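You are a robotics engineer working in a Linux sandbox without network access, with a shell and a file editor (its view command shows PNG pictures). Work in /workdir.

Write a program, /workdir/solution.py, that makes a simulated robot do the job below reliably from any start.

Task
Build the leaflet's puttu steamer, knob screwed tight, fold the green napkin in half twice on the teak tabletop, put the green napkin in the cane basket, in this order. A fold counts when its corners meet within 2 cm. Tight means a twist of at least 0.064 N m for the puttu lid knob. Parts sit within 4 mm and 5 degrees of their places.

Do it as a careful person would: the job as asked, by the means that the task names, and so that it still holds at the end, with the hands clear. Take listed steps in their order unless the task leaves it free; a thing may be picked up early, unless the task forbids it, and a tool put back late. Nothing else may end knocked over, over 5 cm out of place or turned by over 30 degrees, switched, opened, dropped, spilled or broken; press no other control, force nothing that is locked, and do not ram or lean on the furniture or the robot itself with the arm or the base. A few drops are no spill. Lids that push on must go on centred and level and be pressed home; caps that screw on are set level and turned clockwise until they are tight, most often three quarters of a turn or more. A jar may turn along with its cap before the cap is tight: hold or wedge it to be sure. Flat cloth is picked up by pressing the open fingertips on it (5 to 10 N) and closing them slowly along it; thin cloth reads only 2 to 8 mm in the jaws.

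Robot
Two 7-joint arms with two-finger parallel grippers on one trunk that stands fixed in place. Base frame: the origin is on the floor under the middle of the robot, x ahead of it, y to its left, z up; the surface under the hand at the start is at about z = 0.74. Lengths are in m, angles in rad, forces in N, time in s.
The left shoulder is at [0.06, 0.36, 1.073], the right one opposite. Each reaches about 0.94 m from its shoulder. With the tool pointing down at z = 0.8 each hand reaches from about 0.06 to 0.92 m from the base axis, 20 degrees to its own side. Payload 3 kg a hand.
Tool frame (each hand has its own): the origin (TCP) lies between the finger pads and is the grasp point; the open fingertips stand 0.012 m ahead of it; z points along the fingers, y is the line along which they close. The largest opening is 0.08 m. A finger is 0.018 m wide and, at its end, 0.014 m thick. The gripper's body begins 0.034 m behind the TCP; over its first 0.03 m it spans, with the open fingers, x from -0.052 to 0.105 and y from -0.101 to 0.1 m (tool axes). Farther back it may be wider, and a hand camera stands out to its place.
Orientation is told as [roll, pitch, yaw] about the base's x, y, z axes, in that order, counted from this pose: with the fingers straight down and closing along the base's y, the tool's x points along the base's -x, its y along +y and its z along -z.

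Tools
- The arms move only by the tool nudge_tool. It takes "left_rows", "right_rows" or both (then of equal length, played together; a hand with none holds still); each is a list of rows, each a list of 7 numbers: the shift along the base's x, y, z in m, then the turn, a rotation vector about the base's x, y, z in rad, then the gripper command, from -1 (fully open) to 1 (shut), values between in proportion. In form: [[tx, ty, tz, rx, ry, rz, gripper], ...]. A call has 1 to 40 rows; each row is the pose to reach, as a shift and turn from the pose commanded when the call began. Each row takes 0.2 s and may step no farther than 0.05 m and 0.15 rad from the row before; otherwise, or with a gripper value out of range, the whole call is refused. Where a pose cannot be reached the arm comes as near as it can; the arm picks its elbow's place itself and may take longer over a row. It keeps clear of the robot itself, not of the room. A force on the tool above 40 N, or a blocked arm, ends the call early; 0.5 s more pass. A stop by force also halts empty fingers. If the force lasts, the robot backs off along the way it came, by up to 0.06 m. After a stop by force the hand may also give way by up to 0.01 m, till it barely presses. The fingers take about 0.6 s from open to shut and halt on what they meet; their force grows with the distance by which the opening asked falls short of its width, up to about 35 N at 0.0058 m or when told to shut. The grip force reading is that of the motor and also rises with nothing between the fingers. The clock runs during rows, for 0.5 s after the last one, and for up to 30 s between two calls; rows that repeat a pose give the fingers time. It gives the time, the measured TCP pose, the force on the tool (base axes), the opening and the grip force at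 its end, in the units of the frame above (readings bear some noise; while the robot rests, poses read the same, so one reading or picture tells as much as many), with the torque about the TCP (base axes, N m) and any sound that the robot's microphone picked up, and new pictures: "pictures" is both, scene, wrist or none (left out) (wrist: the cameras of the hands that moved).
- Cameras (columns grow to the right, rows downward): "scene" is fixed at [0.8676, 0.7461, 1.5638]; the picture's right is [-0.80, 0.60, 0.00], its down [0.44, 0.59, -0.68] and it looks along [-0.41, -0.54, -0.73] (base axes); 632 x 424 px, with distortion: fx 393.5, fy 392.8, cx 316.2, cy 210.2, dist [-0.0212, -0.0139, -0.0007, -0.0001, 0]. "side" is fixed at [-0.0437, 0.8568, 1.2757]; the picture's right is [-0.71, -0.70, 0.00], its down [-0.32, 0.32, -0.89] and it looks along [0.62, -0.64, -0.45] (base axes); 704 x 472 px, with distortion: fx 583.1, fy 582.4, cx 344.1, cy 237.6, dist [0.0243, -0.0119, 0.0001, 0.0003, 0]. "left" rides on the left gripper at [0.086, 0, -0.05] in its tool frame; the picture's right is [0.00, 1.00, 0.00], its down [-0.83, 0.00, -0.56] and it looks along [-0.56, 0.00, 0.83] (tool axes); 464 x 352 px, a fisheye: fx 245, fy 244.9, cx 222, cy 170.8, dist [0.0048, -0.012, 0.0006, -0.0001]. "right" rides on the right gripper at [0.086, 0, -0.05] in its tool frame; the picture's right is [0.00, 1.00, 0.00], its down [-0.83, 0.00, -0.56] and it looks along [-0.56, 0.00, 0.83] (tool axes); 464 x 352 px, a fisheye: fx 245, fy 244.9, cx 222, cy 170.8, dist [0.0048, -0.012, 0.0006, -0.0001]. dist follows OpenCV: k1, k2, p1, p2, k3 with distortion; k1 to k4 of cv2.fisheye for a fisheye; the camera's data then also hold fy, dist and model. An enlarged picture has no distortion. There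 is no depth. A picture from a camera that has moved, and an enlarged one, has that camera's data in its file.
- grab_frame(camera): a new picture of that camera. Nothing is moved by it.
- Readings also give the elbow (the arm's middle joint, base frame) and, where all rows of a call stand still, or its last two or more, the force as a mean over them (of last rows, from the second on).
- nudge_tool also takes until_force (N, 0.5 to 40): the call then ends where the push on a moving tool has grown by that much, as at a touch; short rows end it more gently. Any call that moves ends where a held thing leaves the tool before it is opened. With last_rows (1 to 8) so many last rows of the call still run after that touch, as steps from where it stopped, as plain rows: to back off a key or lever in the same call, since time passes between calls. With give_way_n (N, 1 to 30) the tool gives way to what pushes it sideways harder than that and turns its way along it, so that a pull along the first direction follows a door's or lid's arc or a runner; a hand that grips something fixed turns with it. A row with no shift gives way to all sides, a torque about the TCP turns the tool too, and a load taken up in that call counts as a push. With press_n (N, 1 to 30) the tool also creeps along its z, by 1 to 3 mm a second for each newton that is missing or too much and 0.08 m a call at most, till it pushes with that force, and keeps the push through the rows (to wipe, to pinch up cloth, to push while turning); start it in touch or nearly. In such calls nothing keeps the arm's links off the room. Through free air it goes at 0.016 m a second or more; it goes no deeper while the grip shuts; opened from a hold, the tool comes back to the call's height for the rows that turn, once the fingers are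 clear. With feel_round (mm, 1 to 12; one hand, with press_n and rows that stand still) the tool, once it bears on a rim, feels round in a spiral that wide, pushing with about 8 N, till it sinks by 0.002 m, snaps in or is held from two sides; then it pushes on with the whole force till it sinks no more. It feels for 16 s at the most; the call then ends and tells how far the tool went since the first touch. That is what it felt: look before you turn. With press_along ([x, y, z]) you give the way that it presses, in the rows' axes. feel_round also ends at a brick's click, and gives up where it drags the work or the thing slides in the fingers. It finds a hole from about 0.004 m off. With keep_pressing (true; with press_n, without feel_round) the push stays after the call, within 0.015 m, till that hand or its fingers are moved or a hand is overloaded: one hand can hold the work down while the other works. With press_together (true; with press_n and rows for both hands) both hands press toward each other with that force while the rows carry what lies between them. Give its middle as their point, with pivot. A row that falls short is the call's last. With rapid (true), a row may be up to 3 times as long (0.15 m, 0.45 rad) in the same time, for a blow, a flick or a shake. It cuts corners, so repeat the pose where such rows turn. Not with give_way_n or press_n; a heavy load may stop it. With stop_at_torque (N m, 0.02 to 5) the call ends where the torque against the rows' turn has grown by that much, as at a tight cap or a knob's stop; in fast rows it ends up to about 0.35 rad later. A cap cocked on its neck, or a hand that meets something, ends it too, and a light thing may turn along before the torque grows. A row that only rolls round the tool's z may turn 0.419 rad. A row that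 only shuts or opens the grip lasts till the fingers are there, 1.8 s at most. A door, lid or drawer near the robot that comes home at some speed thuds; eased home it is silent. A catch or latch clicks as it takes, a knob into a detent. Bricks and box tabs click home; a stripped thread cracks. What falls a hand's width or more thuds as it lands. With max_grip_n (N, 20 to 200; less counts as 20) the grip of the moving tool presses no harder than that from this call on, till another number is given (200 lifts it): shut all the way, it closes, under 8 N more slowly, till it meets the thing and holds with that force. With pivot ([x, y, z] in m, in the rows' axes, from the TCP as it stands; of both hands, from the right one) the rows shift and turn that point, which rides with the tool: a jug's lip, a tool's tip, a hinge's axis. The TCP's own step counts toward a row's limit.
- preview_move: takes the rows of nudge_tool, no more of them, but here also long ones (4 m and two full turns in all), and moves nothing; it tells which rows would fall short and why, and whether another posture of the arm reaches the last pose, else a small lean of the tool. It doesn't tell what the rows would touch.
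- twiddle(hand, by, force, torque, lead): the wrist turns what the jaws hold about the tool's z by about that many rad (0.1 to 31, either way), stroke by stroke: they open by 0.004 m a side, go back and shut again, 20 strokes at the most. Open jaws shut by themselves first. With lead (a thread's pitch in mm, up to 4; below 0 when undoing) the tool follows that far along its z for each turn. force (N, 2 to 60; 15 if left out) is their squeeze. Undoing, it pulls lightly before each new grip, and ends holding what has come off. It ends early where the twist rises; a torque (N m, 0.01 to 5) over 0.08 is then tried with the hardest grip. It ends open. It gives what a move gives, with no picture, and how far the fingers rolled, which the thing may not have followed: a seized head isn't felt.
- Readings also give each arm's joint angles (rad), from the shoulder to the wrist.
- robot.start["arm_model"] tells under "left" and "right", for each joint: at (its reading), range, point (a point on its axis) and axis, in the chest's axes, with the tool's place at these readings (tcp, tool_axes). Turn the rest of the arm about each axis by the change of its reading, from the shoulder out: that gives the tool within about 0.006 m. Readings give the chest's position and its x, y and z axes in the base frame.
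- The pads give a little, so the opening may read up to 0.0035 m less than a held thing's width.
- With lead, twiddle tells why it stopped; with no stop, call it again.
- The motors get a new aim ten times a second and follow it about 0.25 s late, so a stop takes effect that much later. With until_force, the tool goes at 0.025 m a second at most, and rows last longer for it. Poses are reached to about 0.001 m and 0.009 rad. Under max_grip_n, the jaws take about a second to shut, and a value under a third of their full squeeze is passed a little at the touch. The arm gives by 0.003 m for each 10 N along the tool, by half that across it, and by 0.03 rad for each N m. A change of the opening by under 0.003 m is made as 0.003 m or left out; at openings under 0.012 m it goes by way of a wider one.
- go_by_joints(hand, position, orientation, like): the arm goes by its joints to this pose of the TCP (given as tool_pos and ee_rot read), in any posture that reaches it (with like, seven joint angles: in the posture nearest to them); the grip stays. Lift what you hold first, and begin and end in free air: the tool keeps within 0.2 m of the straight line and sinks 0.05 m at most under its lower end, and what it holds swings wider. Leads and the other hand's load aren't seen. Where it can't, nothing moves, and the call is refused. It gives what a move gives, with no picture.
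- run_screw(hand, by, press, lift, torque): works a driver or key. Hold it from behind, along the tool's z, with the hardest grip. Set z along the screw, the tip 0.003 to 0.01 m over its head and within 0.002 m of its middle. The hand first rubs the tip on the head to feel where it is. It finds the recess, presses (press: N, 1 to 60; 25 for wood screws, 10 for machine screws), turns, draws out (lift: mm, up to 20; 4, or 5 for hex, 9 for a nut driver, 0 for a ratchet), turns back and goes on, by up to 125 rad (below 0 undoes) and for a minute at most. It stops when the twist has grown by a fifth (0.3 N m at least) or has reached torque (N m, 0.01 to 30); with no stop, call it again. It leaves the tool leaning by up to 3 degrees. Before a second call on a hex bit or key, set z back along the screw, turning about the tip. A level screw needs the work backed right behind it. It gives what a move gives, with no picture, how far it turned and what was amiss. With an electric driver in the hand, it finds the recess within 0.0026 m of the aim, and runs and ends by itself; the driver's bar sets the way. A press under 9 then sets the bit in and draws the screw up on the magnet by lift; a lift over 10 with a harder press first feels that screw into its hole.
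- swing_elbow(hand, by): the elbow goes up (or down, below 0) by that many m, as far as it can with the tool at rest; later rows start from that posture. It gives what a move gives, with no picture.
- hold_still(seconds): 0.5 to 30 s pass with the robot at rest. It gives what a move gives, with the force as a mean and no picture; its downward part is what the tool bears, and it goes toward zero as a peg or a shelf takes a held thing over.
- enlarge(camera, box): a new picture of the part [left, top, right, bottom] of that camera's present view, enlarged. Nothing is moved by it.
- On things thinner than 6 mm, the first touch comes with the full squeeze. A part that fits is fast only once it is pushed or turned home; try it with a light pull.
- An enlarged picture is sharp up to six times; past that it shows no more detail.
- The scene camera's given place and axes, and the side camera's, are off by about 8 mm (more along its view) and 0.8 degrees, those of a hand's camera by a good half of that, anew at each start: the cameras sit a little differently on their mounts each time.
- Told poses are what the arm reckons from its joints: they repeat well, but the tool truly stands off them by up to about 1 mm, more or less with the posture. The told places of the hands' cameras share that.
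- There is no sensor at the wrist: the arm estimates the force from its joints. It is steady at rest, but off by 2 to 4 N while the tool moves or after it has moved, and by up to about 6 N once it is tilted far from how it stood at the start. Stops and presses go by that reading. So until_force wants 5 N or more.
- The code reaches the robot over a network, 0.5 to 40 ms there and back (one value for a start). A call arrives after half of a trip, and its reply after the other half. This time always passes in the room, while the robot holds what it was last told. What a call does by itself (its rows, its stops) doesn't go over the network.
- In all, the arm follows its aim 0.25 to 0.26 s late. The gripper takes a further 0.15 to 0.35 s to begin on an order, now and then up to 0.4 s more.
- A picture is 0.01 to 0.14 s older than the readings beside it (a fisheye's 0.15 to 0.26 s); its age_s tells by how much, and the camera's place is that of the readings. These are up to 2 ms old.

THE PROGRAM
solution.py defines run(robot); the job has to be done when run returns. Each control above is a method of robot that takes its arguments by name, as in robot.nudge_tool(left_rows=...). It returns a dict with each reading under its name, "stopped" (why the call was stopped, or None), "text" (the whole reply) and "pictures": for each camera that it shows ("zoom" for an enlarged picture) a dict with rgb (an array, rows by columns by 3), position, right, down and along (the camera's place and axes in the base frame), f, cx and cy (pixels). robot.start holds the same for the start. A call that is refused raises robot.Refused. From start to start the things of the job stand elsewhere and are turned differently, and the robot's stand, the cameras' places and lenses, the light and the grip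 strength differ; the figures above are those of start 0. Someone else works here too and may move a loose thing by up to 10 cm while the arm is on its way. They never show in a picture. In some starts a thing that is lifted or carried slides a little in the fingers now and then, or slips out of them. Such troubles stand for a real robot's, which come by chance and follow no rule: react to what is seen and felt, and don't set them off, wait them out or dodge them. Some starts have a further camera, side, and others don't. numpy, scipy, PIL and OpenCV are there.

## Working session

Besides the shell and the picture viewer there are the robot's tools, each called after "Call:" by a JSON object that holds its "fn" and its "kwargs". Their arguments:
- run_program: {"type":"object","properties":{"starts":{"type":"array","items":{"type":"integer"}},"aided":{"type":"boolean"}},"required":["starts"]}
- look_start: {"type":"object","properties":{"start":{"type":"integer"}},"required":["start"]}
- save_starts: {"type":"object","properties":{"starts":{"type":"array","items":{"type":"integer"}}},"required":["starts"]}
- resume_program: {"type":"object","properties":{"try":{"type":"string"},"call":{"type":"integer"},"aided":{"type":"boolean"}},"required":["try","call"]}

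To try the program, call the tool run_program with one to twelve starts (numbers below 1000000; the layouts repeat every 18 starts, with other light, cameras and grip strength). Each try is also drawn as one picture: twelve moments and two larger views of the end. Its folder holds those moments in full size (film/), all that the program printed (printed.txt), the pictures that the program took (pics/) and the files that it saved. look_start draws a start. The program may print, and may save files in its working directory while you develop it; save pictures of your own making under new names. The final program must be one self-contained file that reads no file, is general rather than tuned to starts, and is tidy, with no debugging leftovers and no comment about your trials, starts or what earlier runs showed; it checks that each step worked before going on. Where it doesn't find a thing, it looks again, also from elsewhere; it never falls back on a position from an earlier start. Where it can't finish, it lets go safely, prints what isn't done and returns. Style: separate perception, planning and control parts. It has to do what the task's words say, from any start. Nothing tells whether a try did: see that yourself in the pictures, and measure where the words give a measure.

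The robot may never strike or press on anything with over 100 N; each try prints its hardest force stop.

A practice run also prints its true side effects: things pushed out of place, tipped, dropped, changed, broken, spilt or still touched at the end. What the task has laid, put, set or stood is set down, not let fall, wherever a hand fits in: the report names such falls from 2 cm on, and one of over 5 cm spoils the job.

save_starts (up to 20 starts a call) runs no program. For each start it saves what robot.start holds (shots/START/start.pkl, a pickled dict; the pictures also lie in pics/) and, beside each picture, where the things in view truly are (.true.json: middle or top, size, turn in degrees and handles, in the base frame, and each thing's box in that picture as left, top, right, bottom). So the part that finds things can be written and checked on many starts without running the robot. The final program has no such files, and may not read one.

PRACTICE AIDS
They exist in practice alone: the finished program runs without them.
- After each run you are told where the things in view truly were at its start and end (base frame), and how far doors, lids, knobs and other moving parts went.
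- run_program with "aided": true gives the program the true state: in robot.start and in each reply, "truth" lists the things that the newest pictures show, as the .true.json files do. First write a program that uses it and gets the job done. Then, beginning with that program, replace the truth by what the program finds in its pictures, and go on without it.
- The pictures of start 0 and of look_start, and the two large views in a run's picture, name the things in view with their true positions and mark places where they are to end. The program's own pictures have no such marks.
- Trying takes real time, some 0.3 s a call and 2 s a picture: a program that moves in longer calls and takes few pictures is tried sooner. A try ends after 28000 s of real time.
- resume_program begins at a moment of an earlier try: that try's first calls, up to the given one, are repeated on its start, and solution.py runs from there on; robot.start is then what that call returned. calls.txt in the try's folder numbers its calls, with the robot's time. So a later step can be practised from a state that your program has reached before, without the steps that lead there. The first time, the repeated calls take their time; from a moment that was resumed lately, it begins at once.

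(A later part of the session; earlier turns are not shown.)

```bash
cd /workdir && cat src/46_lays.py
```

```text
# ---------------------------------------------------------------------------
# Planning: hanging the napkin up and laying it down
# ---------------------------------------------------------------------------

PINCH_OPENING = 0.05
TOUCH_HEIGHT = 0.013
SPLAY = [0.2]
NARROWEST_SPAN, WIDEST_SPAN = 0.122, 0.42


@dataclass(frozen=True, eq=False)
class Hang:
    """A way to hang the napkin from both ends of a line, or from one point where the span is 0.

    The edge is the level pose of the line's middle, with x toward the side that is to lead when the cloth is laid.
    Length, width and offset (along y) are those of the hanging cloth, which is taut somewhere between the span and
    the span plus the slack. Pinned, the trailing finger holds the layers in place while the leading one closes.
    """
    edge: Pose
    span: float
    length: float
    width: float
    slack: float = 0.0
    offset: float = 0.0
    opening: float = PINCH_OPENING
    pinned: bool = False

    def reversed(self):
        """The same hang with the other face leading."""
        return replace(self, edge=self.edge @ frame(np.zeros(3), np.pi), offset=-self.offset)

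    @property
    def points(self):
        return self.edge @ np.outer((0.5, -0.5), (0, self.span, 0))

    @property
    def is_hem(self):
        return self.span > 0.2 and self.slack < 0.05

    def apart(self, other):
        return min(norm(self.points - other.points[::way]).max() for way in (1, -1))

    @property
    def footprint(self):
        x, y = np.meshgrid(np.linspace(-self.length, 0.02, 9), np.linspace(-0.5, 0.5, 9))
        return np.c_[x.ravel(), y.ravel() * self.width + self.offset, np.zeros(x.size)]


def hang_between(first, second, length, width, **details):
    """The hang whose leading side lies to the right of the way from the second point to the first."""
    edge = frame(at_height((first + second) / 2, TABLE), heading(first - second) - np.pi / 2)
    return Hang(edge, norm(level(first - second)), length, width, **details)


def fingertips(tool, opening):
    return tool @ np.array(list(itertools.product((-0.009, 0.012), (-opening / 2 - 0.016, opening / 2 + 0.016), (FINGERTIP,))))


def pinching(room, edge, side, span, opening=PINCH_OPENING):
    """The tool pose at one end (side 1 or -1) of a line; it has its camera outward and leans away from a near other hand."""
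    splay = np.interp(span, (0.0, NARROWEST_SPAN, 0.15, 0.21), (0.0, SPLAY[0], SPLAY[0], 0.0))
    tool = edge @ Pose(vec(0, side * span / 2, TOUCH_HEIGHT + 0.0075 * splay), pointing_down(-side * np.pi / 2, (0, -side * splay)))
    return tool.raised(room.floor(fingertips(tool, opening)).max() - TABLE)


@dataclass(frozen=True, eq=False)
class Lay:
    """The frame where the held edge ends, and how far behind it the cloth hangs at first.

    A ploughing lay lets the lower hem hang down beyond the table's front edge and draws it over that edge,
    which opens corners that are turned under.
    """
    end: Pose
    run: float
    merit: float = 0.0
    plough: bool = False

    def edges(self, length):
        """The frames that the held edge passes as the cloth is drawn out and down."""
        if self.plough:
            stops = [(-self.run, length + 0.04), (-self.run, length - 0.05), (0.15 - self.run, length - 0.08), (-0.13, 0.14)]
        else:
            stops = [(0.035 - self.run, length + 0.03), (0.14 - self.run, length - 0.04)]
        return [self.end @ frame(vec(x, 0, z - TOUCH_HEIGHT), 0) for x, z in [*stops, (0, 0.035), (0, TOUCH_HEIGHT + 0.004)]]


@dataclass(frozen=True, eq=False)
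class Carry:
    """A hang with its hands {hand: side}, its lay, and the turn from the one to the other."""
    space: Space
    hang: Hang
    sides: dict
    lay: Lay = None
    sweep: float = 0.0

    def hands(self, edges, span):
        """The paths of the hands that hold the edge in these frames."""
        return {hand: [self.space.relaxed(hand, pinching(self.space.room, edge, side, span)) for edge in edges] for hand, side in self.sides.items()}

    @property
    def picks(self):
        return {hand: pinching(self.space.room, self.hang.edge, side, self.hang.span, self.hang.opening) for hand, side in self.sides.items()}

    @property
    def hoist(self):
        """The paths from the pinches to where the cloth hangs ready to be laid."""
        hang, top = self.hang, self.lay.edges(self.hang.length)[0].p
        edge = hang.edge @ frame(vec(-hang.pinned * hang.opening / 2, 0, 0), 0)
        clear = at_height(edge.p, top[2] - 0.02)
        count = int(max(abs(self.sweep) / 0.3, norm(top - clear) / 0.15)) + 1
        edges = [edge.raised(0.03), Pose((edge.p + 2 * clear) / 3, edge.R)]
        edges += [frame(clear + share * (top - clear), heading(edge.R[:, 0]) + share * self.sweep) for share in np.linspace(0, 1, count + 1)]
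        return self.hands(edges, hang.span)

    def descent(self, span):
        return self.hands(self.lay.edges(self.hang.length), span)

    def widest_span(self):
        """The span up to which the hands can be parted and still lay the cloth."""
        spans = self.hang.span + self.hang.slack * np.linspace(1, 0, 5)
        return next((span for span in spans if self.space.path_ease(self.descent(span), 0.03) > 0), self.hang.span)


def table_lays(room, hang, drag, on_teak):
    """The lays after which the cloth lies free on the table."""
    lane = (room.basket.p[1] + room.board.p[1]) / 2
    x, y, angles = (grid.ravel() for grid in np.meshgrid(room.front + np.arange(0.1, 0.36, 0.015), lane + np.arange(-0.15, 0.35, 0.02),
                                                         np.arange(48) * np.pi / 24))
    turns = turn(np.outer(angles, UP))
    ends = np.c_[x, y, np.full(len(x), TABLE)] + turns[:, :, 0] * hang.length / 2
    rim = hang.footprint[np.pad(np.zeros((7, 7), bool), 1, constant_values=True).ravel()]
    covered = ends[:, None] + rim @ turns.transpose(0, 2, 1)
    free = room.is_open_table(covered, 0.008).all(axis=1) & ~room.in_basket(covered, 0.008).any(axis=1)
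    for pose in room.parts.values():
        free &= norm((covered - pose.p)[..., :2]).min(axis=1) > 0.09
    if on_teak:
        free &= ~room.on_board(covered, 0.012).any(axis=1)
    ends, turns, covered = ends[free], turns[free], covered[free]
    swept = covered - turns[:, None, :, 0] * (drag + 0.03)
    merits = -3 * room.on_board(covered, 0.02).mean(axis=1) - 3 * room.in_basket(swept, 0.01).mean(axis=1)
    merits -= 0.3 * room.in_basket(covered, 0.03).any(axis=1) + 0.3 * ~room.is_open_table(covered, 0.025).all(axis=1)
    merits -= 3 * (~room.is_open_table(swept) & (swept[..., 0] > room.front)).mean(axis=1)
    return [Lay(Pose(end, R), hang.length + drag + 0.07, merit) for end, R, merit in zip(ends, turns, merits)]


def ploughing(room, hang, lays, gain):
    """Those of the lays that lead away from the table's front edge, begun beyond that edge."""
    ploughs = []
    for lay in lays:
        ahead = lay.end.R[0, 0]
        run = ((lay.end @ hang.footprint[8::9])[:, 0].max() - 0.02 * ahead - room.front + 0.025) / max(ahead, 0.01)
        if ahead > 0.95 and run < hang.length + 0.16:
            ploughs.append(replace(lay, run=run, merit=lay.merit + gain, plough=True))
    return ploughs


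def thinned(lays, count):
    """So many of the lays, spread over all headings, the better ones first."""
    groups = {}
    for lay in sorted(lays, key=lambda lay: -lay.merit - 0.3 * np.sin(9973 * lay.end.p.sum())):
        groups.setdefault((round(heading(lay.end.R[:, 0]), 2), lay.plough), []).append(lay)
    return [lay for row in itertools.zip_longest(*groups.values()) for lay in row if lay][:count]


def pick_eases(space, hangs, sides):
    """For each hang, how easily the hands {hand: side} can pinch it; the fingertips of a hand have to bear on one surface."""
    room, eases, joints = space.room, [], {}
    for hand, side in sides.items():
        picks = [pinching(room, hang.edge, side, hang.span, hang.opening) for hang in hangs]
        tips = np.array([fingertips(pick, hang.opening) for pick, hang in zip(picks, hangs)])
        even = (np.ptp(room.floor(tips), axis=1) == 0) & room.is_open_table(tips.mean(axis=1), 0.012)
        ease, joints[hand] = (space.ease if len(sides) == 2 else space.lone_ease)(hand, picks, hangs[0].opening)
        eases.append(np.where(even, ease, -1))
    if len(sides) == 2:
        eases += [space.mutual_ease(joints), np.array([10 * (sides["left"] * hang.edge.R[1, 1] + 0.3) for hang in hangs])]
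    return np.min(eases, axis=0)


def hand_choices(hang):
    if hang.span:
        return [{"left": side, "right": -side} for side in (1, -1)]
    return [{hand: side} for hand in HANDS for side in (1, -1)]


def best_pick_eases(space, hangs):
    return np.max([pick_eases(space, hangs, sides) for sides in hand_choices(hangs[0])], axis=0)


def plan_carry(space, hang, lays, sequel=None):
    """The best way to carry the hang to one of the lays, or None; sequel rates lays by what is to follow them."""
    choices = [(sides, ease) for sides in hand_choices(hang) if (ease := pick_eases(space, [hang], sides)[0]) > 0]
    lays = thinned(lays(), 260) if choices else []
    if not lays:
        return None
    merits = np.array([lay.merit for lay in lays]) + (sequel(lays) if sequel else 0)
    tops, ends = zip(*(lay.edges(hang.length)[::len(lay.edges(hang.length)) - 1] for lay in lays))
    laid_span, ranked = hang.span + hang.slack / 2, []
    for sides, pick_ease in choices:
        carry, eases = Carry(space, hang, sides), []
        for edges in (ends, tops):
            rated = {hand: space.ease(hand, path, 0.03) for hand, path in carry.hands(edges, laid_span).items()}
            joints = {hand: rows for hand, (_, rows) in rated.items()}
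            eases += [ease for ease, _ in rated.values()] + ([space.mutual_ease(joints)] if hang.span else [])
        ease = np.min(eases, axis=0)
        hand, pick = next(iter(carry.picks.items()))
        arm = space.arms[hand]
        rough = arm.yaw(joints[hand]) - arm.yaw(arm.solve([pick])[0])
        for i in np.flatnonzero((ease > 0) & np.isfinite(merits)):
            sweep = rough[i] + wrap(heading(ends[i].R[:, 0]) - heading(hang.edge.R[:, 0]) - rough[i])
            ranked.append((merits[i] + 0.7 * ease[i] + pick_ease - 0.1 * abs(sweep), replace(carry, lay=lays[i], sweep=sweep)))
    for _, carry in sorted(ranked, key=lambda entry: -entry[0])[:25]:
        hoist, descent = carry.hoist, carry.descent(hang.span)
        if space.path_ease({hand: hoist[hand] + descent[hand] for hand in carry.sides}, 0.0) > 0:
            return carry
    return None


def first_feasible(space, hangs, lays, sequel=None):
    for hang in hangs:
        carry = plan_carry(space, hang, functools.partial(lays, hang), sequel and functools.partial(sequel, hang))
        if carry:
            return carry
    return None


# ---------------------------------------------------------------------------
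# Planning: spreading the napkin
# ---------------------------------------------------------------------------

HEM_INSET, OVERHANG = 0.013, 0.05
HEM_HANG_LENGTH = NAPKIN_SIDE - 0.025


def outline_hangs(napkin):
    """Hangs from pairs of points near the outline, the most promising first.

    The best pair lies on one hem, far apart and clear of the corners, which keep a crease where they are pinched.
    """
    step = 8
    hem = napkin.hem
    near_hem = ndimage.uniform_filter1d(ndimage.maximum_filter1d(hem * 1.0, 11, mode="wrap"), 21, mode="wrap")[::step]
    points = (napkin.outline + HEM_INSET * np.cross(UP, napkin.tangents))[::step]
    corners = np.array([tip.p for tip in napkin.tips if tip.may_be_corner] + [UP])
    to_corner = norm(points[:, None] - corners).min(axis=1)
    worth = 0.4 * near_hem - 30 * (OVERHANG - 0.008 - to_corner).clip(0)
    cloth = napkin.plan.grid[napkin.mask][::97]
    found = []
    for i, j in itertools.permutations(range(len(points)), 2):
        span, steps = norm(points[j] - points[i]), (j - i) * step % len(hem)
        if not NARROWEST_SPAN < span < WIDEST_SPAN - 0.05:
            continue
        behind = np.mean(np.cross(points[j] - points[i], cloth - points[i])[:, 2] > 0)
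        straight = steps * OUTLINE_STEP < 1.15 * span
        along_hem = straight * np.take(hem, i * step + np.arange(steps), mode="wrap").mean()
        if behind > 0.3:
            width = min(span + 0.18, NAPKIN_SIDE) if along_hem > 0.5 else NAPKIN_SIDE
            overhangs = np.minimum(to_corner[[j, i]], 0.12)
            slack = 0.04 if along_hem > 0.5 else WIDEST_SPAN - span
            found.append((worth[i] + worth[j] + along_hem + 3 * min(span, 0.26) + 0.6 * behind,
                          hang_between(points[j], points[i], HEM_HANG_LENGTH, width, slack=slack, offset=(overhangs[0] - overhangs[1]) / 2)))
    return [hang for _, hang in sorted(found, key=lambda entry: -entry[0])]


def tip_hangs(napkin):
    """Hangs from one point that sticks out, the farthest first."""
    tips = sorted(napkin.tips, key=lambda tip: -norm(tip.p - napkin.middle))
    return [Hang(frame(at_height(tip.p + 0.03 * tip.inward, TABLE), heading(-tip.inward) + angle), 0.0, 0.42, 0.22)
            for angle in (0, np.pi / 2) for tip in tips]


def hem_hangs(sheet):
    """Hangs from the hems of a spread napkin; those come first that leave its faulty corners trailing."""
    faults = sheet.faults * 1.0
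    found = []
    for k in range(4):
        outward, along = (SQUARE[k] + SQUARE[k - 1]) / 2, (SQUARE[k] - SQUARE[k - 1]) / 2
        for first, second in itertools.product(OVERHANG + vec(0, 0.02, 0.04), repeat=2):
            ends = HALF * outward + np.outer((HALF - first, second - HALF), along)
            ends -= np.outer(HEM_INSET + sheet.shortfall(ends), outward)
            hang = hang_between(*sheet.place(ends), HEM_HANG_LENGTH, NAPKIN_SIDE, offset=(first - second) / 2)
            turning = abs(heading(hang.edge.R[:, 0]) + np.pi / 2)
            found.append((faults[k - 2] + faults[k - 3] - 0.1 * turning - 6 * (first + second), hang))
    return [hang for _, hang in sorted(found, key=lambda entry: -entry[0])]


def takeable(space, hangs, shunned, count):
    """So many of the hangs, unlike each other and the shunned ones, as the hands can pinch."""
    chosen = []
    for start in range(0, min(len(hangs), 900), 150):
        batch = hangs[start:start + 150]
        for hang, ease in zip(batch, best_pick_eases(space, batch)):
            if ease > 0.15 and all(hang.apart(known) > 0.035 for known in chosen) and all(hang.apart(known) > 0.06 for known in shunned):
                chosen.append(hang)
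                if len(chosen) == count:
                    return chosen
    return chosen


def plan_relaying(space, hangs):
    """The first of the hangs that can be laid out, with its trailing hem and a midline where they can be taken next."""
    room = space.room

    def lays(hang):
        plain = table_lays(room, hang, 0.03, False)
        return plain + ploughing(room, hang, plain, 1.0 * hang.is_hem)

    def sequel(hang, options):
        def ease(behind, angle, span):
            lines = [replace(hang, edge=lay.end @ frame(vec(-behind, hang.offset, 0), angle), span=span) for lay in options]
            return best_pick_eases(space, lines).clip(0, 0.4) / 0.4

        trailing_hem = ease(hang.length - 0.025, np.pi, 0.24)
        if not hang.is_hem:
            return 2 * trailing_hem
        return 2 * trailing_hem + 2.5 * np.maximum(*(ease(hang.length / 2, angle, NAPKIN_SIDE - 0.045) for angle in (0, np.pi / 2)))

    return first_feasible(space, hangs + [hang.reversed() for hang in hangs], lays, sequel)


def plan_spreading(space, napkin, shunned):
    return plan_relaying(space, takeable(space, outline_hangs(napkin), shunned, 8) + takeable(space, tip_hangs(napkin), shunned, 6))


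def plan_smoothing(space, sheet, shunned):
    return plan_relaying(space, takeable(space, hem_hangs(sheet), shunned, 8))


# ---------------------------------------------------------------------------
# Planning: folding the napkin and stowing it
# ---------------------------------------------------------------------------

CREASE_INSET = 0.018
CREASE_OPENING = 0.065
FOLD_DRAG = 0.04


def crease_hang(first, second, opening):
    """The hang from near both ends of the line that is to become the fold."""
    hang = hang_between(first, second, HALF + FINGERTIP - opening / 2, norm(first - second), opening=opening)
    return replace(hang, span=max(hang.span - 2 * CREASE_INSET, NARROWEST_SPAN))


def plan_fold(space, hangs, next_line, next_opening):
    """A fold that is laid on the teak where the ends of the next line, given in the frame of the lay's end, can be pinched."""
    def sequel(_, lays):
        ease = best_pick_eases(space, [crease_hang(*(lay.end @ next_line), next_opening) for lay in lays])
        return np.where(ease > 0, 2 * ease, -np.inf)

    hangs = [variant for hang in hangs for variant in (hang, hang.reversed())]
    return first_feasible(space, hangs, lambda hang: table_lays(space.room, hang, FOLD_DRAG, True), sequel)


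def plan_first_fold(space, sheet):
    hangs = [crease_hang(*sheet.place(np.outer((HALF, -HALF), axis)), CREASE_OPENING) for axis in np.eye(2)]
    return plan_fold(space, hangs, [(0.02, 0, 0), (0.02 - HALF, 0, 0)], CREASE_OPENING)


def plan_second_fold(space, napkin):
    middle, sides = bounding_rectangle(napkin.outline)
    corners = middle @ np.c_[SQUARE * sides / 2, np.zeros(4)]
    hang = crease_hang(napkin.middle_between(*corners[1:3]), napkin.middle_between(*corners[[3, 0]]), CREASE_OPENING)
    return plan_fold(space, [hang], [(0.01, HALF / 2, 0), (0.01, -HALF / 2, 0)], PINCH_OPENING)


def plan_stowing(space, napkin, fold):
    """The carry that takes the folded napkin by its last fold, which faces the x of that frame, into the basket."""
    middle = bounding_rectangle(napkin.outline)[0]
    fold = frame(middle.p, heading(fold.R[:, 0]) + wrap(4 * (heading(middle.R[:, 0]) - heading(fold.R[:, 0]))) / 4)
    local = fold.inverse() @ napkin.outline
    ends = [fold @ vec(np.percentile(local[:, 0], 88) - HEM_INSET, side, 0) for side in np.percentile(local[:, 1], (90, 10))]
    hang = replace(crease_hang(*ends, PINCH_OPENING), length=HALF - 0.025, pinned=True)
    lays = [Lay(space.room.basket @ frame(np.zeros(3), quarter * np.pi / 2 + skew) @ frame(vec(reach, side, 0), 0), hang.length + 0.06,
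                -2 * abs(skew) - 10 * abs(side) + 10 * reach)
            for quarter in range(4) for skew in (-0.2, -0.1, 0, 0.1, 0.2) for side in (-0.01, 0, 0.01) for reach in (0.05, 0.058)]
    return first_feasible(space, [hang], lambda _: lays)
```

```bash
cd /workdir && cat tmp/e_c2.py; echo ------; cat tmp/c_common.py; echo -----; cat tmp/cl_short.py; echo ----; cat src/60_rig.py
```

```text
def corners(): return np.array(TRUTH['green napkin']['own_corners'])
def snap(F,name=None):
    r=F.rig.call('grab_frame',camera='scene'); return corners()
def wrist(F,name):
    for h in HANDS: cv2.imwrite(name+h[0]+'.png',F.rig.call('grab_frame',camera=h)['pictures'][h]['rgb'][:,:,::-1])
_pinch2=Folder.pinch
def pinch2(F,C):
    H=C.hang; g=F.rig; SH['C']=C
    if H.length>.2: return _pinch2(F,C)
    E=H.edge.inverse(); c0=E@snap(F); order=np.lexsort((np.sign(c0[:,1]),np.sign(c0[:,0]))); SH['order']=order
    mm=lambda x:np.round(1000*x).astype(int).tolist()
    log('   order',order,'x',mm(c0[order,0]),'y',mm(c0[order,1]),'splay',SPLAY[0])
    picks=C.picks
    def st(tag):
        c=E@snap(F); log('   ',tag,'dx',mm((c-c0)[order,0]),'dy',mm((c-c0)[order,1]),*['| %s w %.1f z %.1f F %.1f T %.2f'%(h[0],1000*g.width(h),1000*(g.pose(h).p[2]-picks[h].p[2]),g.force(h)[2],np.array(g.readings[h+'_wrist_torque'])@H.edge.R[:,1]) for h in picks])
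    g.glide({h:[p.raised(.004)] for h,p in picks.items()},speed=.12)
    g.jaws(picks,*[H.opening]*4,press_n=PINCH_FORCE); st('down')
    o=np.linspace(H.opening,.014,int(H.opening/.009)+3*H.pinned)[1:]
    for part in ([o[:1],o[1:2],o[2:4],[*o[4:],0.,0.]] if not H.pinned else [[*o,0.,0.]]):
        F.work_jaws(picks,part,H.edge.R[:,0]*H.pinned,press_n=PINCH_FORCE); st('%2.0f'%(1000*part[-1]))
        if len(part)==2: wrist(F,SH['name']+'_p')
    for _ in range(3):
        if max(map(g.width,picks))>MOST_CLOTH: g.jaws(picks,0.,0.)
    if not F.holding(picks): raise StepFailed('a pinch came up empty')
Folder.pinch=pinch2
_desc=Carry.descent
_follow=Rig.follow
def follow(g,paths,**k):
    C=SH.get('C'); fold=C is not None and C.hang.length<.2
    if C is not None and not fold and k.get('rest')==1 and SH['var']=='B':
        a=C.lay.end.R[:,0]; paths={h:[*p[:-2],p[-2].shifted(a*.016),p[-2].shifted(a*.016-UP*.011),p[-1]] for h,p in paths.items()}
    r=_follow(g,paths,**k)
    if fold and k.get('rest') in(1,4):
        F=SH['F']; c=snap(F); mid=(g.pose('left').p+g.pose('right').p)/2; E=frame(mid,heading(C.lay.end.R[:,0])).inverse(); c=np.round(1000*(E@c)[SH['order']]).astype(int)
        log('    hang' if k['rest']==4 else '    laid','x',c[:,0].tolist(),'y',c[:,1].tolist(),'z',c[:,2].tolist(),'w',[g.width(h) for h in HANDS])
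        if k['rest']==4: wrist(F,SH['name']+'_h')
    return r
Rig.follow=follow
_let=Folder.let_go
def let_go(F,hands,ahead):
    C=SH.pop('C',None); g=F.rig
    if C is not None and C.hang.length>.2 and norm(ahead):
        log('  release',SH['var'],'held',[int(np.argmin(norm(snap(F)-g.pose(h).p))) for h in hands])
        if SH['var']=='C':
            g.jaws(hands,0.,0.,0.,press_n=4); F.work_jaws(hands,(.012,.02,.028,.036,.044,.044),ahead,press_n=4)
            g.follow({h:[g.pose(h).raised(.05)] for h in hands},speed=.1); g.opening.update({h:FULL_OPENING for h in hands})
            g.follow({h:[g.pose(h).shifted(.04*level(g.pose(h).R[:,0])+UP*.08)] for h in hands}); SH['var']='A'; return
        SH['var']='B' if SH['var']=='A' else 'C'
    _let(F,hands,ahead)
Folder.let_go=let_go
_f2=plan_second_fold; _f1=plan_first_fold
def with_splay(f):
    def g(*a):
        SPLAY[0]=SH['splay']; C=f(*a)
        if C is None and SPLAY[0]==0: SPLAY[0]=.2; C=f(*a)
        return C
    return g
plan_second_fold=with_splay(_f2); plan_stowing=with_splay(plan_stowing)
_ps=plan_spreading
def plan_spreading(*a): SPLAY[0]=.2; return _ps(*a)
@guarded
def run(P):
    n=seed(P); SH['var']='ABC'[n%3]; SH['splay']=0. if n%2 else .2
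    short_survey(P); move_pot(P)
    F=SH['F']=Folder(P)
    _imp=F.improve
    def improve(N):
        if SH.get('two'): raise SystemError('enough')
        _imp(N)
    F.improve=improve
    for i in range(11):
        if i>=8 and F.folds==0: break
        try:
            if F.advance(): log('STOWED',dists()[1]); return
        except StepFailed as e: print(e)
        if F.folds==2: SH['two']=1
        elif SH.get('two'): return
    F.look()
------
SH={'n':0}
def dists():
    c=np.array(TRUTH['green napkin']['own_corners']); return c,sorted(round(1000*norm(c[i]-c[j])) for i,j in itertools.combinations(range(4),2))
_look=Folder.look
def look(F):
    KEEP[0]=False; N=_look(F); SH['n']+=1; name=SH['name']='n%02d'%SH['n']; SH['N']=N; SH['view']=F.view; keep(name,F.view); extra=''
    c,d=dists() if 'green napkin' in TRUTH else (None,None)
    if N.is_folded(0) and c is not None:
        S=Sheet(N); ideal=S.place(SQUARE*HALF); k=[int(np.argmin(norm(c-p))) for p in ideal]
        extra='sheet '+' '.join('%d:s%.0f/d%.0f/z%.0f'%(k[i],1000*s,1000*norm(level(c[k[i]]-ideal[i])),1000*(c[k[i],2]-F.room.floor(c[k[i]]))-1) for i,s in sorted(enumerate(S.shortfall(SQUARE*HALF)),key=lambda e:k[e[0]]))
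    cv2.imwrite(name+'.png',draw_nap(N,F.view,TRUTH))
    if N.is_folded(F.folds): zoom_at(F.rig,name+'_s',N.middle,.24 if F.folds<2 else .14)
    log('LOOK',name,'share %.2f'%N.share,'folds',F.folds,int(N.is_folded(F.folds)),'d',d,'rect',np.round(bounding_rectangle(N.outline)[1],3),extra,'#%d'%F.rig.ncall,'t',F.rig.readings['time'],'real %.0f'%(time.time()-T0)); return N
Folder.look=look
_co=Folder.carry_out
def carry_out(F,C):
    name=SH['name']; H=C.hang; im=draw_nap(SH['N'],SH['view'],TRUTH,list(H.points)); D=lambda q:np.degrees(heading(q.R[:,0]))
    kind='plough' if C.lay.plough else 'stow' if H.pinned else 'fold' if H.length<.2 else 'one' if not H.span else 'thru' if H.slack>.041 else 'hem'
    log(' PLAN',kind,'span %.3f'%H.span,'pick %.0f'%D(H.edge),'end',C.lay.end.p[:2]-[F.room.front,0],'ang %.0f sweep %.0f run %.2f'%(D(C.lay.end),np.degrees(C.sweep),C.lay.run),C.sides)
    cv2.putText(im,'%s %.0f>%.0f'%(kind,D(H.edge),D(C.lay.end)),(90,im.shape[0]-8),0,.8,(255,255,255),2); cv2.imwrite(name+'.png',im)
    _co(F,C)
Folder.carry_out=carry_out
_taut=Folder.draw_taut
def taut(s,c):
    r=_taut(s,c); log('  taut %.3f -> %.3f'%(c.hang.span,r)); return r
Folder.draw_taut=taut
_pinch=Folder.pinch
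def pinch(s,c):
    try: _pinch(s,c)
    finally: log('  pinch',[s.rig.width(h) for h in c.sides],'z',[round(1000*float(s.rig.pose(h).p[2]-c.picks[h].p[2]),1) for h in c.sides],'#%d'%s.rig.ncall)
Folder.pinch=pinch
-----
def short_survey(P):
    R=P.room; o=P.overlook()
    V=P.look_round(R.board @ (BOARD.corners * (1.15, 1.5, 1)), 0.02, (0.42, 0.38, 0.46), (1.2, 1.35, 1.05), 3)
    board=fit({BOARD:R.board},[o]+V,(.012,.008,.005,.003,.002,.0015),mount=P.mount)[BOARD]
    vars(R).update(vars(find_room(o)), board=board, napkin=rough_napkin(o)); R.parts={S:tpose(S) for S in PARTS}
    log('mount',P.mount.error*1000,'front',R.front)
def move_pot(P):
    g=P.rig; R=P.room; L='left'; site=building_site(P.space()); S=P.space([POT]); pot=R.parts[POT]
    ys=ALL_ROUND; a=[Pose(pot.p+UP*.091,pointing_down(y)) for y in ys]; b=[Pose(site+UP*.091,pointing_down(y)) for y in ys]
    ea,eb=S.ease(L,a,.05)[0],S.ease(L,b,.05)[0]; i=np.argmax(np.minimum(ea,eb))
    g.jaws([L],.01); P.travel(L,a[i].raised(.06)); g.move(L,a[i],speed=.08); g.jaws([L],.03,.04,.05,.08)
    g.move(L,a[i].raised(.15)); g.move(L,b[i].raised(.15)); g.move(L,b[i].raised(.015)); g.follow({L:[b[i].raised(-.015)]},until_force=6)
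    g.jaws([L],.015); g.move(L,b[i].raised(.12)); g.jaws([L],.08)
    R.parts[POT]=Pose(site,np.eye(3))
def print(*a): log('PRINT',*a); builtins.print(*a)
KEEP=[False]
def seed(P): return int(os.getcwd().split('start')[-1])
----
# ---------------------------------------------------------------------------
# Control: the robot's calls
# ---------------------------------------------------------------------------

ROW_TIME = 0.2
MAX_ROWS = 40


class Rig:
    """The robot with its latest readings, moved by absolute poses."""

    def __init__(self, robot):
        self.robot = robot
        self.readings = dict(robot.start)
        chest = Pose(np.array(self.readings["chest position"]), np.array(self.readings["chest axes"]).T)
        self.arms = {hand: ArmModel(robot.start["arm_model"][hand], chest) for hand in HANDS}
        self.opening = {hand: FULL_OPENING if self.width(hand) > 0.02 else 0.0 for hand in HANDS}

    def call(self, control, **arguments):
        try:
            reply = getattr(self.robot, control)(**arguments)
        except self.robot.Refused as refusal:
            raise StepFailed(f"{control} was refused: {refusal}") from refusal
        self.readings.update(reply)
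        return reply

    def pose(self, hand):
        axes = Rotation.from_euler("xyz", self.readings[hand + "_ee_rot"]).as_matrix() @ FINGERS_DOWN
        return Pose(np.array(self.readings[hand + "_tool_pos"]), axes)

    def joints(self, hand):
        return np.array(self.readings[hand + "_joint angles"])

    def width(self, hand):
        return self.readings[hand + "_grip_width"]

    def force(self, hand):
        return np.array(self.readings[hand + "_wrist_force"])

    def wait(self, seconds):
        self.call("hold_still", seconds=seconds)

    def play(self, steps, go_on=False, **options):
        """Play {hand: [(pose, opening), ...]} and give the last reply; with go_on, a loss of what is held does not end it."""
        total, done = len(next(iter(steps.values()))), 0
        while True:
            rows = {}
            for hand, row_goals in steps.items():
                start = self.pose(hand)
                rows[hand] = np.array([np.r_[pose.p - start.p, turn_vector(pose.R @ start.R.T), 1 - 2 * opening / FULL_OPENING]
                                       for pose, opening in row_goals[done:done + MAX_ROWS]])
                if done and norm(rows[hand][0, :3]) > 0.045:
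                    return self.play({hand: [(self.pose(hand).blend(goals[done][0], 0.5), goals[done][1]), *goals[done:]]
                                      for hand, goals in steps.items()}, go_on, **options)
            turned = np.max([norm(r[:, 3:6]) for r in rows.values()], axis=0)
            count = int(np.argmax(turned > 2.8)) or len(turned)
            reply = self.call("nudge_tool", **{hand + "_rows": r[:count].tolist() for hand, r in rows.items()}, **options)
            lost = go_on and re.search(r"row (\d+).*left the tool", reply["stopped"] or "")
            done += int(lost[1]) if lost else count
            for hand, row_goals in steps.items():
                self.opening[hand] = row_goals[done - 1][1]
            if lost:
                reply["stopped"] = None
            if done == total or reply["stopped"] or "out of reach" in reply["text"]:
                return reply

    def follow(self, paths, speed=0.2, spin=0.6, rest=0, **options):
        """Take the hands through their waypoints {hand: [pose, ...]} together."""
        steps = {hand: [] for hand in paths}
        legs = {hand: list(itertools.pairwise([self.pose(hand), *path])) for hand, path in paths.items()}
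        for leg in zip(*legs.values()):
            seconds = max(max(norm(b.p - a.p) / speed, norm(turn_vector(b.R @ a.R.T)) / spin) for a, b in leg)
            count = max(1, int(np.ceil(seconds / ROW_TIME - 0.1)))
            for hand, (a, b) in zip(paths, leg):
                steps[hand] += [(a.blend(b, (i + 1) / count), self.opening[hand]) for i in range(count)]
        return self.play({hand: rows + rows[-1:] * rest for hand, rows in steps.items()}, **options)

    def glide(self, paths, within=0.003, **options):
        """As follow, but the hands have to arrive; a small miss is corrected."""
        for _ in range(3):
            reply = self.follow(paths, **options)
            paths = {hand: path[-1:] for hand, path in paths.items()}
            miss = max(max(norm(self.pose(hand).p - goal.p), 0.06 * norm(turn_vector(self.pose(hand).R @ goal.R.T)))
                       for hand, (goal,) in paths.items())
            if reply["stopped"] or miss < within or "out of reach" in reply["text"]:
                break
        if reply["stopped"] or miss > 0.006:
            raise StepFailed(f"a hand did not get to its place ({reply['stopped'] or 'out of reach'})")

    def move(self, hand, *path, **options):
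        return self.glide({hand: path}, **options)

    def swing(self, hand, pose):
        """Go to a pose in free air, by the joints where the arm has to change its posture."""
        joints, margin = (x[0] for x in self.arms[hand].solve([pose]))
        if margin < 0:
            raise StepFailed(f"the {hand} hand cannot reach {np.round(pose.p, 2)}")
        angles = Rotation.from_matrix(pose.R @ FINGERS_DOWN).as_euler("xyz")
        self.call("go_by_joints", hand=hand, position=pose.p.tolist(), orientation=angles.tolist(), like=joints.tolist())

    def jaws(self, hands, *openings, **options):
        """Take the fingers of the hands through the openings."""
        return self.play({hand: [(self.pose(hand), opening) for opening in openings] for hand in hands}, go_on=True, **options)
```

```bash
cd /workdir && for s in 144 145; do echo "=== $s"; cut -c1-260 runs/046_start$s/log.txt; done
```

```text
=== 144
mount [ 3.2143 -0.3848  6.6008 -3.215   7.0741 -2.75  ] front 0.29400000000000004
  #24 t=45.5 nudge_tool stopped in row 1 (left hand): the force on the tool changed by as much as was asked; the commanded pose now lies on the row's line, as far along as the tool got
LOOK n01 share 0.18 folds 0 0 d [58, 107, 113, 142, 239, 248] rect [0.238 0.157]  #31 t 54.5 real 84
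 PLAN thru span 0.164 pick -126 end [ 0.1575 -0.0061] ang 180 sweep -54 run 0.43 {'left': -1, 'right': 1}
  pinch [0.0027, 0.0017] z [0.9, 0.8] #37
  #39 t=84.0 nudge_tool stopped in row 7 (left hand): the force on the tool changed by as much as was asked; the commanded pose now lies on the row's line, as far along as the tool got
  taut 0.164 -> 0.190
  release A held [2, 3]
LOOK n02 share 0.47 folds 0 0 d [86, 208, 260, 264, 273, 281] rect [0.307 0.253]  #49 t 99.7 real 244
 PLAN hem span 0.194 pick -59 end [0.4461 0.012 ] ang -8 sweep 51 run 0.43 {'left': 1, 'right': -1}
  pinch [0.004, 0.0025] z [1.0, 0.2] #55
  #57 t=125.8 nudge_tool stopped in row 3 (left hand): the force on the tool changed by as much as was asked; the commanded pose now lies on the row's line, as far along as the tool got
  taut 0.194 -> 0.194
  release B held [0, 3]
LOOK n03 share 0.90 folds 0 1 d [303, 337, 344, 351, 458, 486] rect [0.352 0.351] sheet 0:s11/d14/z0 1:s5/d5/z0 2:s4/d3/z1 3:s21/d20/z0 #68 t 141.1 real 373
 PLAN hem span 0.251 pick 177 end [0.1289 0.0157] ang 172 sweep -5 run 0.43 {'left': -1, 'right': 1}
  pinch [0.0042, 0.0019] z [0.4, 0.1] #74
  release C held [1, 2]
LOOK n04 share 0.94 folds 0 1 d [339, 345, 350, 350, 484, 495] rect [0.358 0.353] sheet 0:s6/d9/z3 1:s7/d7/z2 2:s3/d6/z4 3:s5/d6/z2 #87 t 187.1 real 546
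 PLAN fold span 0.317 pick -7 end [ 0.3135 -0.0294] ang -53 sweep -45 run 0.27 {'left': 1, 'right': -1}
   order [2 1 3 0] x [-180, -174, 170, 175] y [-172, 173, -167, 173] splay 0.2
    down dx [0, 1, 0, 0] dy [0, 0, 0, 0] | l w 65.1 z 0.8 F 6.7 T 0.13 | r w 65.1 z 0.5 F 7.1 T 0.17
    56 dx [5, 5, -4, -3] dy [-4, 4, -1, 3] | l w 55.2 z 0.8 F 6.2 T 0.14 | r w 55.2 z 0.4 F 6.8 T 0.07
    48 dx [12, 11, -7, -7] dy [-4, 3, -2, 2] | l w 48.3 z 0.8 F 5.4 T 0.09 | r w 47.5 z 0.5 F 7.3 T 0.21
    31 dx [18, 17, -14, -16] dy [-5, 5, -4, 5] | l w 31.5 z 0.8 F 7.3 T 0.02 | r w 30.9 z 0.5 F 6.3 T 0.13
     0 dx [45, 30, -23, -29] dy [-10, 2, -4, 6] | l w 3.2 z 0.8 F 5.8 T -0.03 | r w 2.1 z 0.7 F 7.0 T 0.14
    hang x [-17, -5, 16, -5] y [-174, 180, -166, 175] z [-163, -153, -160, -155] w [0.0032, 0.0021]
    laid x [-137, -145, -118, -138] y [-183, 173, -180, 169] z [-16, -16, -16, -16] w [0.0032, 0.0021]
LOOK n05 share 0.48 folds 1 1 d [7, 20, 351, 351, 355, 355] rect [0.363 0.183]  #118 t 229.7 real 738
 PLAN fold span 0.147 pick 41 end [0.3583 0.0424] ang 38 sweep -4 run 0.27 {'left': 1, 'right': -1}
   order [2 3 0 1] x [-175, -175, 176, 180] y [86, 66, 71, 76] splay 0.2
    down dx [1, 0, -1, -1] dy [1, 0, -1, 1] | l w 65.1 z 0.7 F 9.0 T 0.31 | r w 65.1 z 0.5 F 7.9 T 0.40
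    56 dx [4, 3, -4, -5] dy [2, 1, 0, 2] | l w 55.0 z 0.8 F 6.0 T 0.32 | r w 55.2 z 0.5 F 7.7 T 0.27
    48 dx [10, 9, -8, -9] dy [4, 3, -1, 1] | l w 48.3 z 0.8 F 7.8 T 0.29 | r w 48.3 z 0.5 F 5.4 T 0.01
    31 dx [18, 16, -16, -18] dy [4, 1, -2, 1] | l w 31.3 z 0.9 F 7.0 T 0.43 | r w 31.5 z 0.5 F 5.6 T 0.06
     0 dx [32, 22, -28, -30] dy [4, -6, 1, 5] | l w 4.2 z 0.9 F 7.0 T 0.25 | r w 2.3 z 0.7 F 7.5 T 0.26
    hang x [-10, -2, 18, 30] y [82, 35, 66, 77] z [-162, -189, -163, -162] w [0.0042, 0.0023]
    laid x [-146, -174, -137, -132] y [91, 45, 64, 83] z [-20, -20, -20, -20] w [0.0042, 0.0023]
LOOK n06 share 0.27 folds 2 0 d [15, 20, 28, 42, 54, 57] rect [0.204 0.188]  #148 t 270.4 real 894
PRINT The napkin does not lie neatly folded, so it is spread again.
Traceback (most recent call last):
  File "solution.py", line 2488, in run
    try: f(P)
         ~^^^
  File "solution.py", line 2646, in run
    if F.advance(): log('STOWED',dists()[1]); return
       ~~~~~~~~~^^
  File "solution.py", line 2423, in advance
    self.improve(napkin)
    ~~~~~~~~~~~~^^^^^^^^
  File "solution.py", line 2640, in improve
    if SH.get('two'): raise SystemError('enough')
                      ^^^^^^^^^^^^^^^^^^^^^^^^^^^
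SystemError: enough

end t 270.4 real 894
=== 145
mount [-1.7254  1.8319 -1.0791 -0.8589  2.0466 -0.9331] front 0.33999999999999997
  #23 t=44.4 nudge_tool stopped in row 1 (left hand): the force on the tool changed by as much as was asked; the commanded pose now lies on the row's line, as far along as the tool got
LOOK n01 share 0.18 folds 0 0 d [67, 103, 110, 131, 223, 241] rect [0.226 0.162]  #29 t 51.8 real 70
 PLAN plough span 0.126 pick -28 end [0.4311 0.1127] ang -8 sweep 20 run 0.49 {'left': 1, 'right': -1}
  pinch [0.0025, 0.002] z [1.7, 0.8] #35
  #37 t=85.6 nudge_tool stopped in row 12 (left hand): the force on the tool changed by as much as was asked; the commanded pose now lies on the row's line, as far along as the tool got
  taut 0.126 -> 0.194
  release B held [0, 3]
LOOK n02 share 0.83 folds 0 1 d [188, 297, 307, 353, 356, 436] rect [0.355 0.342] sheet 0:s82/d153/z0 1:s3/d5/z0 2:s3/d0/z0 3:s24/d50/z0 #48 t 103.6 real 247
 PLAN hem span 0.254 pick 176 end [0.0825 0.1746] ang 180 sweep 4 run 0.43 {'left': -1, 'right': 1}
  pinch [0.0035, 0.002] z [0.0, 0.3] #54
  release C held [1, 2]
LOOK n03 share 0.95 folds 0 1 d [339, 342, 347, 353, 485, 492] rect [0.357 0.353] sheet 0:s5/d7/z4 1:s10/d9/z0 2:s10/d9/z0 3:s9/d8/z0 #67 t 144.2 real 356
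 PLAN fold span 0.320 pick -89 end [0.235  0.1348] ang -90 sweep -1 run 0.27 {'left': 1, 'right': -1}
   order [1 0 2 3] x [-170, -172, 169, 171] y [-174, 173, -183, 170] splay 0.2
    down dx [0, -1, 0, 0] dy [0, 0, 0, 0] | l w 65.0 z 0.3 F 7.2 T 0.11 | r w 64.5 z 0.7 F 8.0 T -0.25
    56 dx [-2, 3, -2, -3] dy [0, 3, 0, 2] | l w 55.0 z 0.3 F 7.0 T 0.01 | r w 54.8 z 0.7 F 6.8 T -0.27
    48 dx [1, 8, -6, -8] dy [0, 5, 0, 2] | l w 48.0 z 0.3 F 6.7 T -0.01 | r w 48.3 z 0.7 F 6.9 T -0.35
    31 dx [10, 17, -13, -16] dy [1, 5, -1, 1] | l w 31.2 z 0.3 F 6.4 T -0.05 | r w 28.8 z 1.0 F 5.8 T -0.12
     0 dx [23, 31, -25, -29] dy [-1, 5, 1, 3] | l w 3.0 z 0.3 F 6.7 T 0.13 | r w 2.5 z 0.9 F 8.8 T -0.20
    hang x [-38, -3, -13, 2] y [-177, 166, -187, 162] z [-146, -165, -150, -161] w [0.003, 0.0025]
    laid x [-149, -145, -141, -137] y [-176, 173, -182, 173] z [-14, -11, -16, -14] w [0.003, 0.0025]
LOOK n04 share 0.47 folds 1 1 d [8, 9, 350, 350, 355, 355] rect [0.363 0.171]  #98 t 183.9 real 534
 PLAN fold span 0.135 pick -0 end [0.2487 0.1451] ang 22 sweep 23 run 0.27 {'left': 1, 'right': -1}
   order [1 2 0 3] x [-177, -181, 173, 174] y [80, 74, 80, 72] splay 0.0
    down dx [0, 0, 0, 0] dy [0, 0, 0, 0] | l w 65.0 z 1.2 F 6.4 T 0.32 | r w 64.8 z 1.4 F 8.1 T -0.08
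    56 dx [5, 5, -4, -4] dy [1, 1, 2, 3] | l w 55.3 z 1.2 F 5.3 T 0.21 | r w 55.0 z 1.4 F 6.6 T -0.00
    48 dx [9, 9, -9, -9] dy [0, 1, 1, 2] | l w 48.3 z 1.2 F 6.5 T 0.18 | r w 48.0 z 1.4 F 6.8 T 0.06
    31 dx [17, 17, -16, -17] dy [2, 2, 2, 3] | l w 30.5 z 1.2 F 5.3 T 0.07 | r w 31.5 z 1.4 F 7.3 T -0.04
     0 dx [31, 27, -29, -20] dy [1, -1, 0, -5] | l w 2.7 z 1.2 F 5.7 T 0.02 | r w 4.0 z 1.5 F 6.3 T -0.08
    hang x [-4, 9, 13, 20] y [79, 56, 80, 55] z [-158, -175, -156, -172] w [0.0027, 0.004]
    laid x [-141, -153, -117, -122] y [81, 66, 84, 51] z [-17, -19, -20, -20] w [0.0027, 0.004]
LOOK n05 share 0.25 folds 2 1 d [17, 27, 34, 34, 36, 40] rect [0.191 0.189]  #129 t 230.2 real 760
 PLAN stow span 0.140 pick 24 end [ 0.227 -0.152] ang 14 sweep -10 run 0.21 {'left': 1, 'right': -1}
   order [0 1 2 3] x [-135, -162, -172, -142] y [88, 85, 72, 55] splay 0.0
    down dx [0, 0, 0, 0] dy [0, 0, 0, 0] | l w 50.0 z 1.9 F 6.9 T -0.01 | r w 50.0 z 2.0 F 6.1 T 0.24
     0 dx [-2, 0, -3, -2] dy [0, -1, -2, 0] | l w 5.7 z 2.0 F 7.6 T 0.10 | r w 7.7 z 2.4 F 6.1 T 0.08
    hang x [11, 9, 14, 17] y [88, 81, 66, 61] z [-145, -153, -174, -146] w [0.0027, 0.0075]
    laid x [-108, -131, -148, -110] y [96, 94, 77, 68] z [-17, -15, -17, -16] w [0.0027, 0.0075]
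LOOK n06 share 0.24 folds 2 1 d [22, 26, 30, 33, 40, 47] rect [0.187 0.184]  #158 t 270.8 real 909
STOWED [22, 26, 30, 33, 40, 47]
end t 272.9 real 913
```

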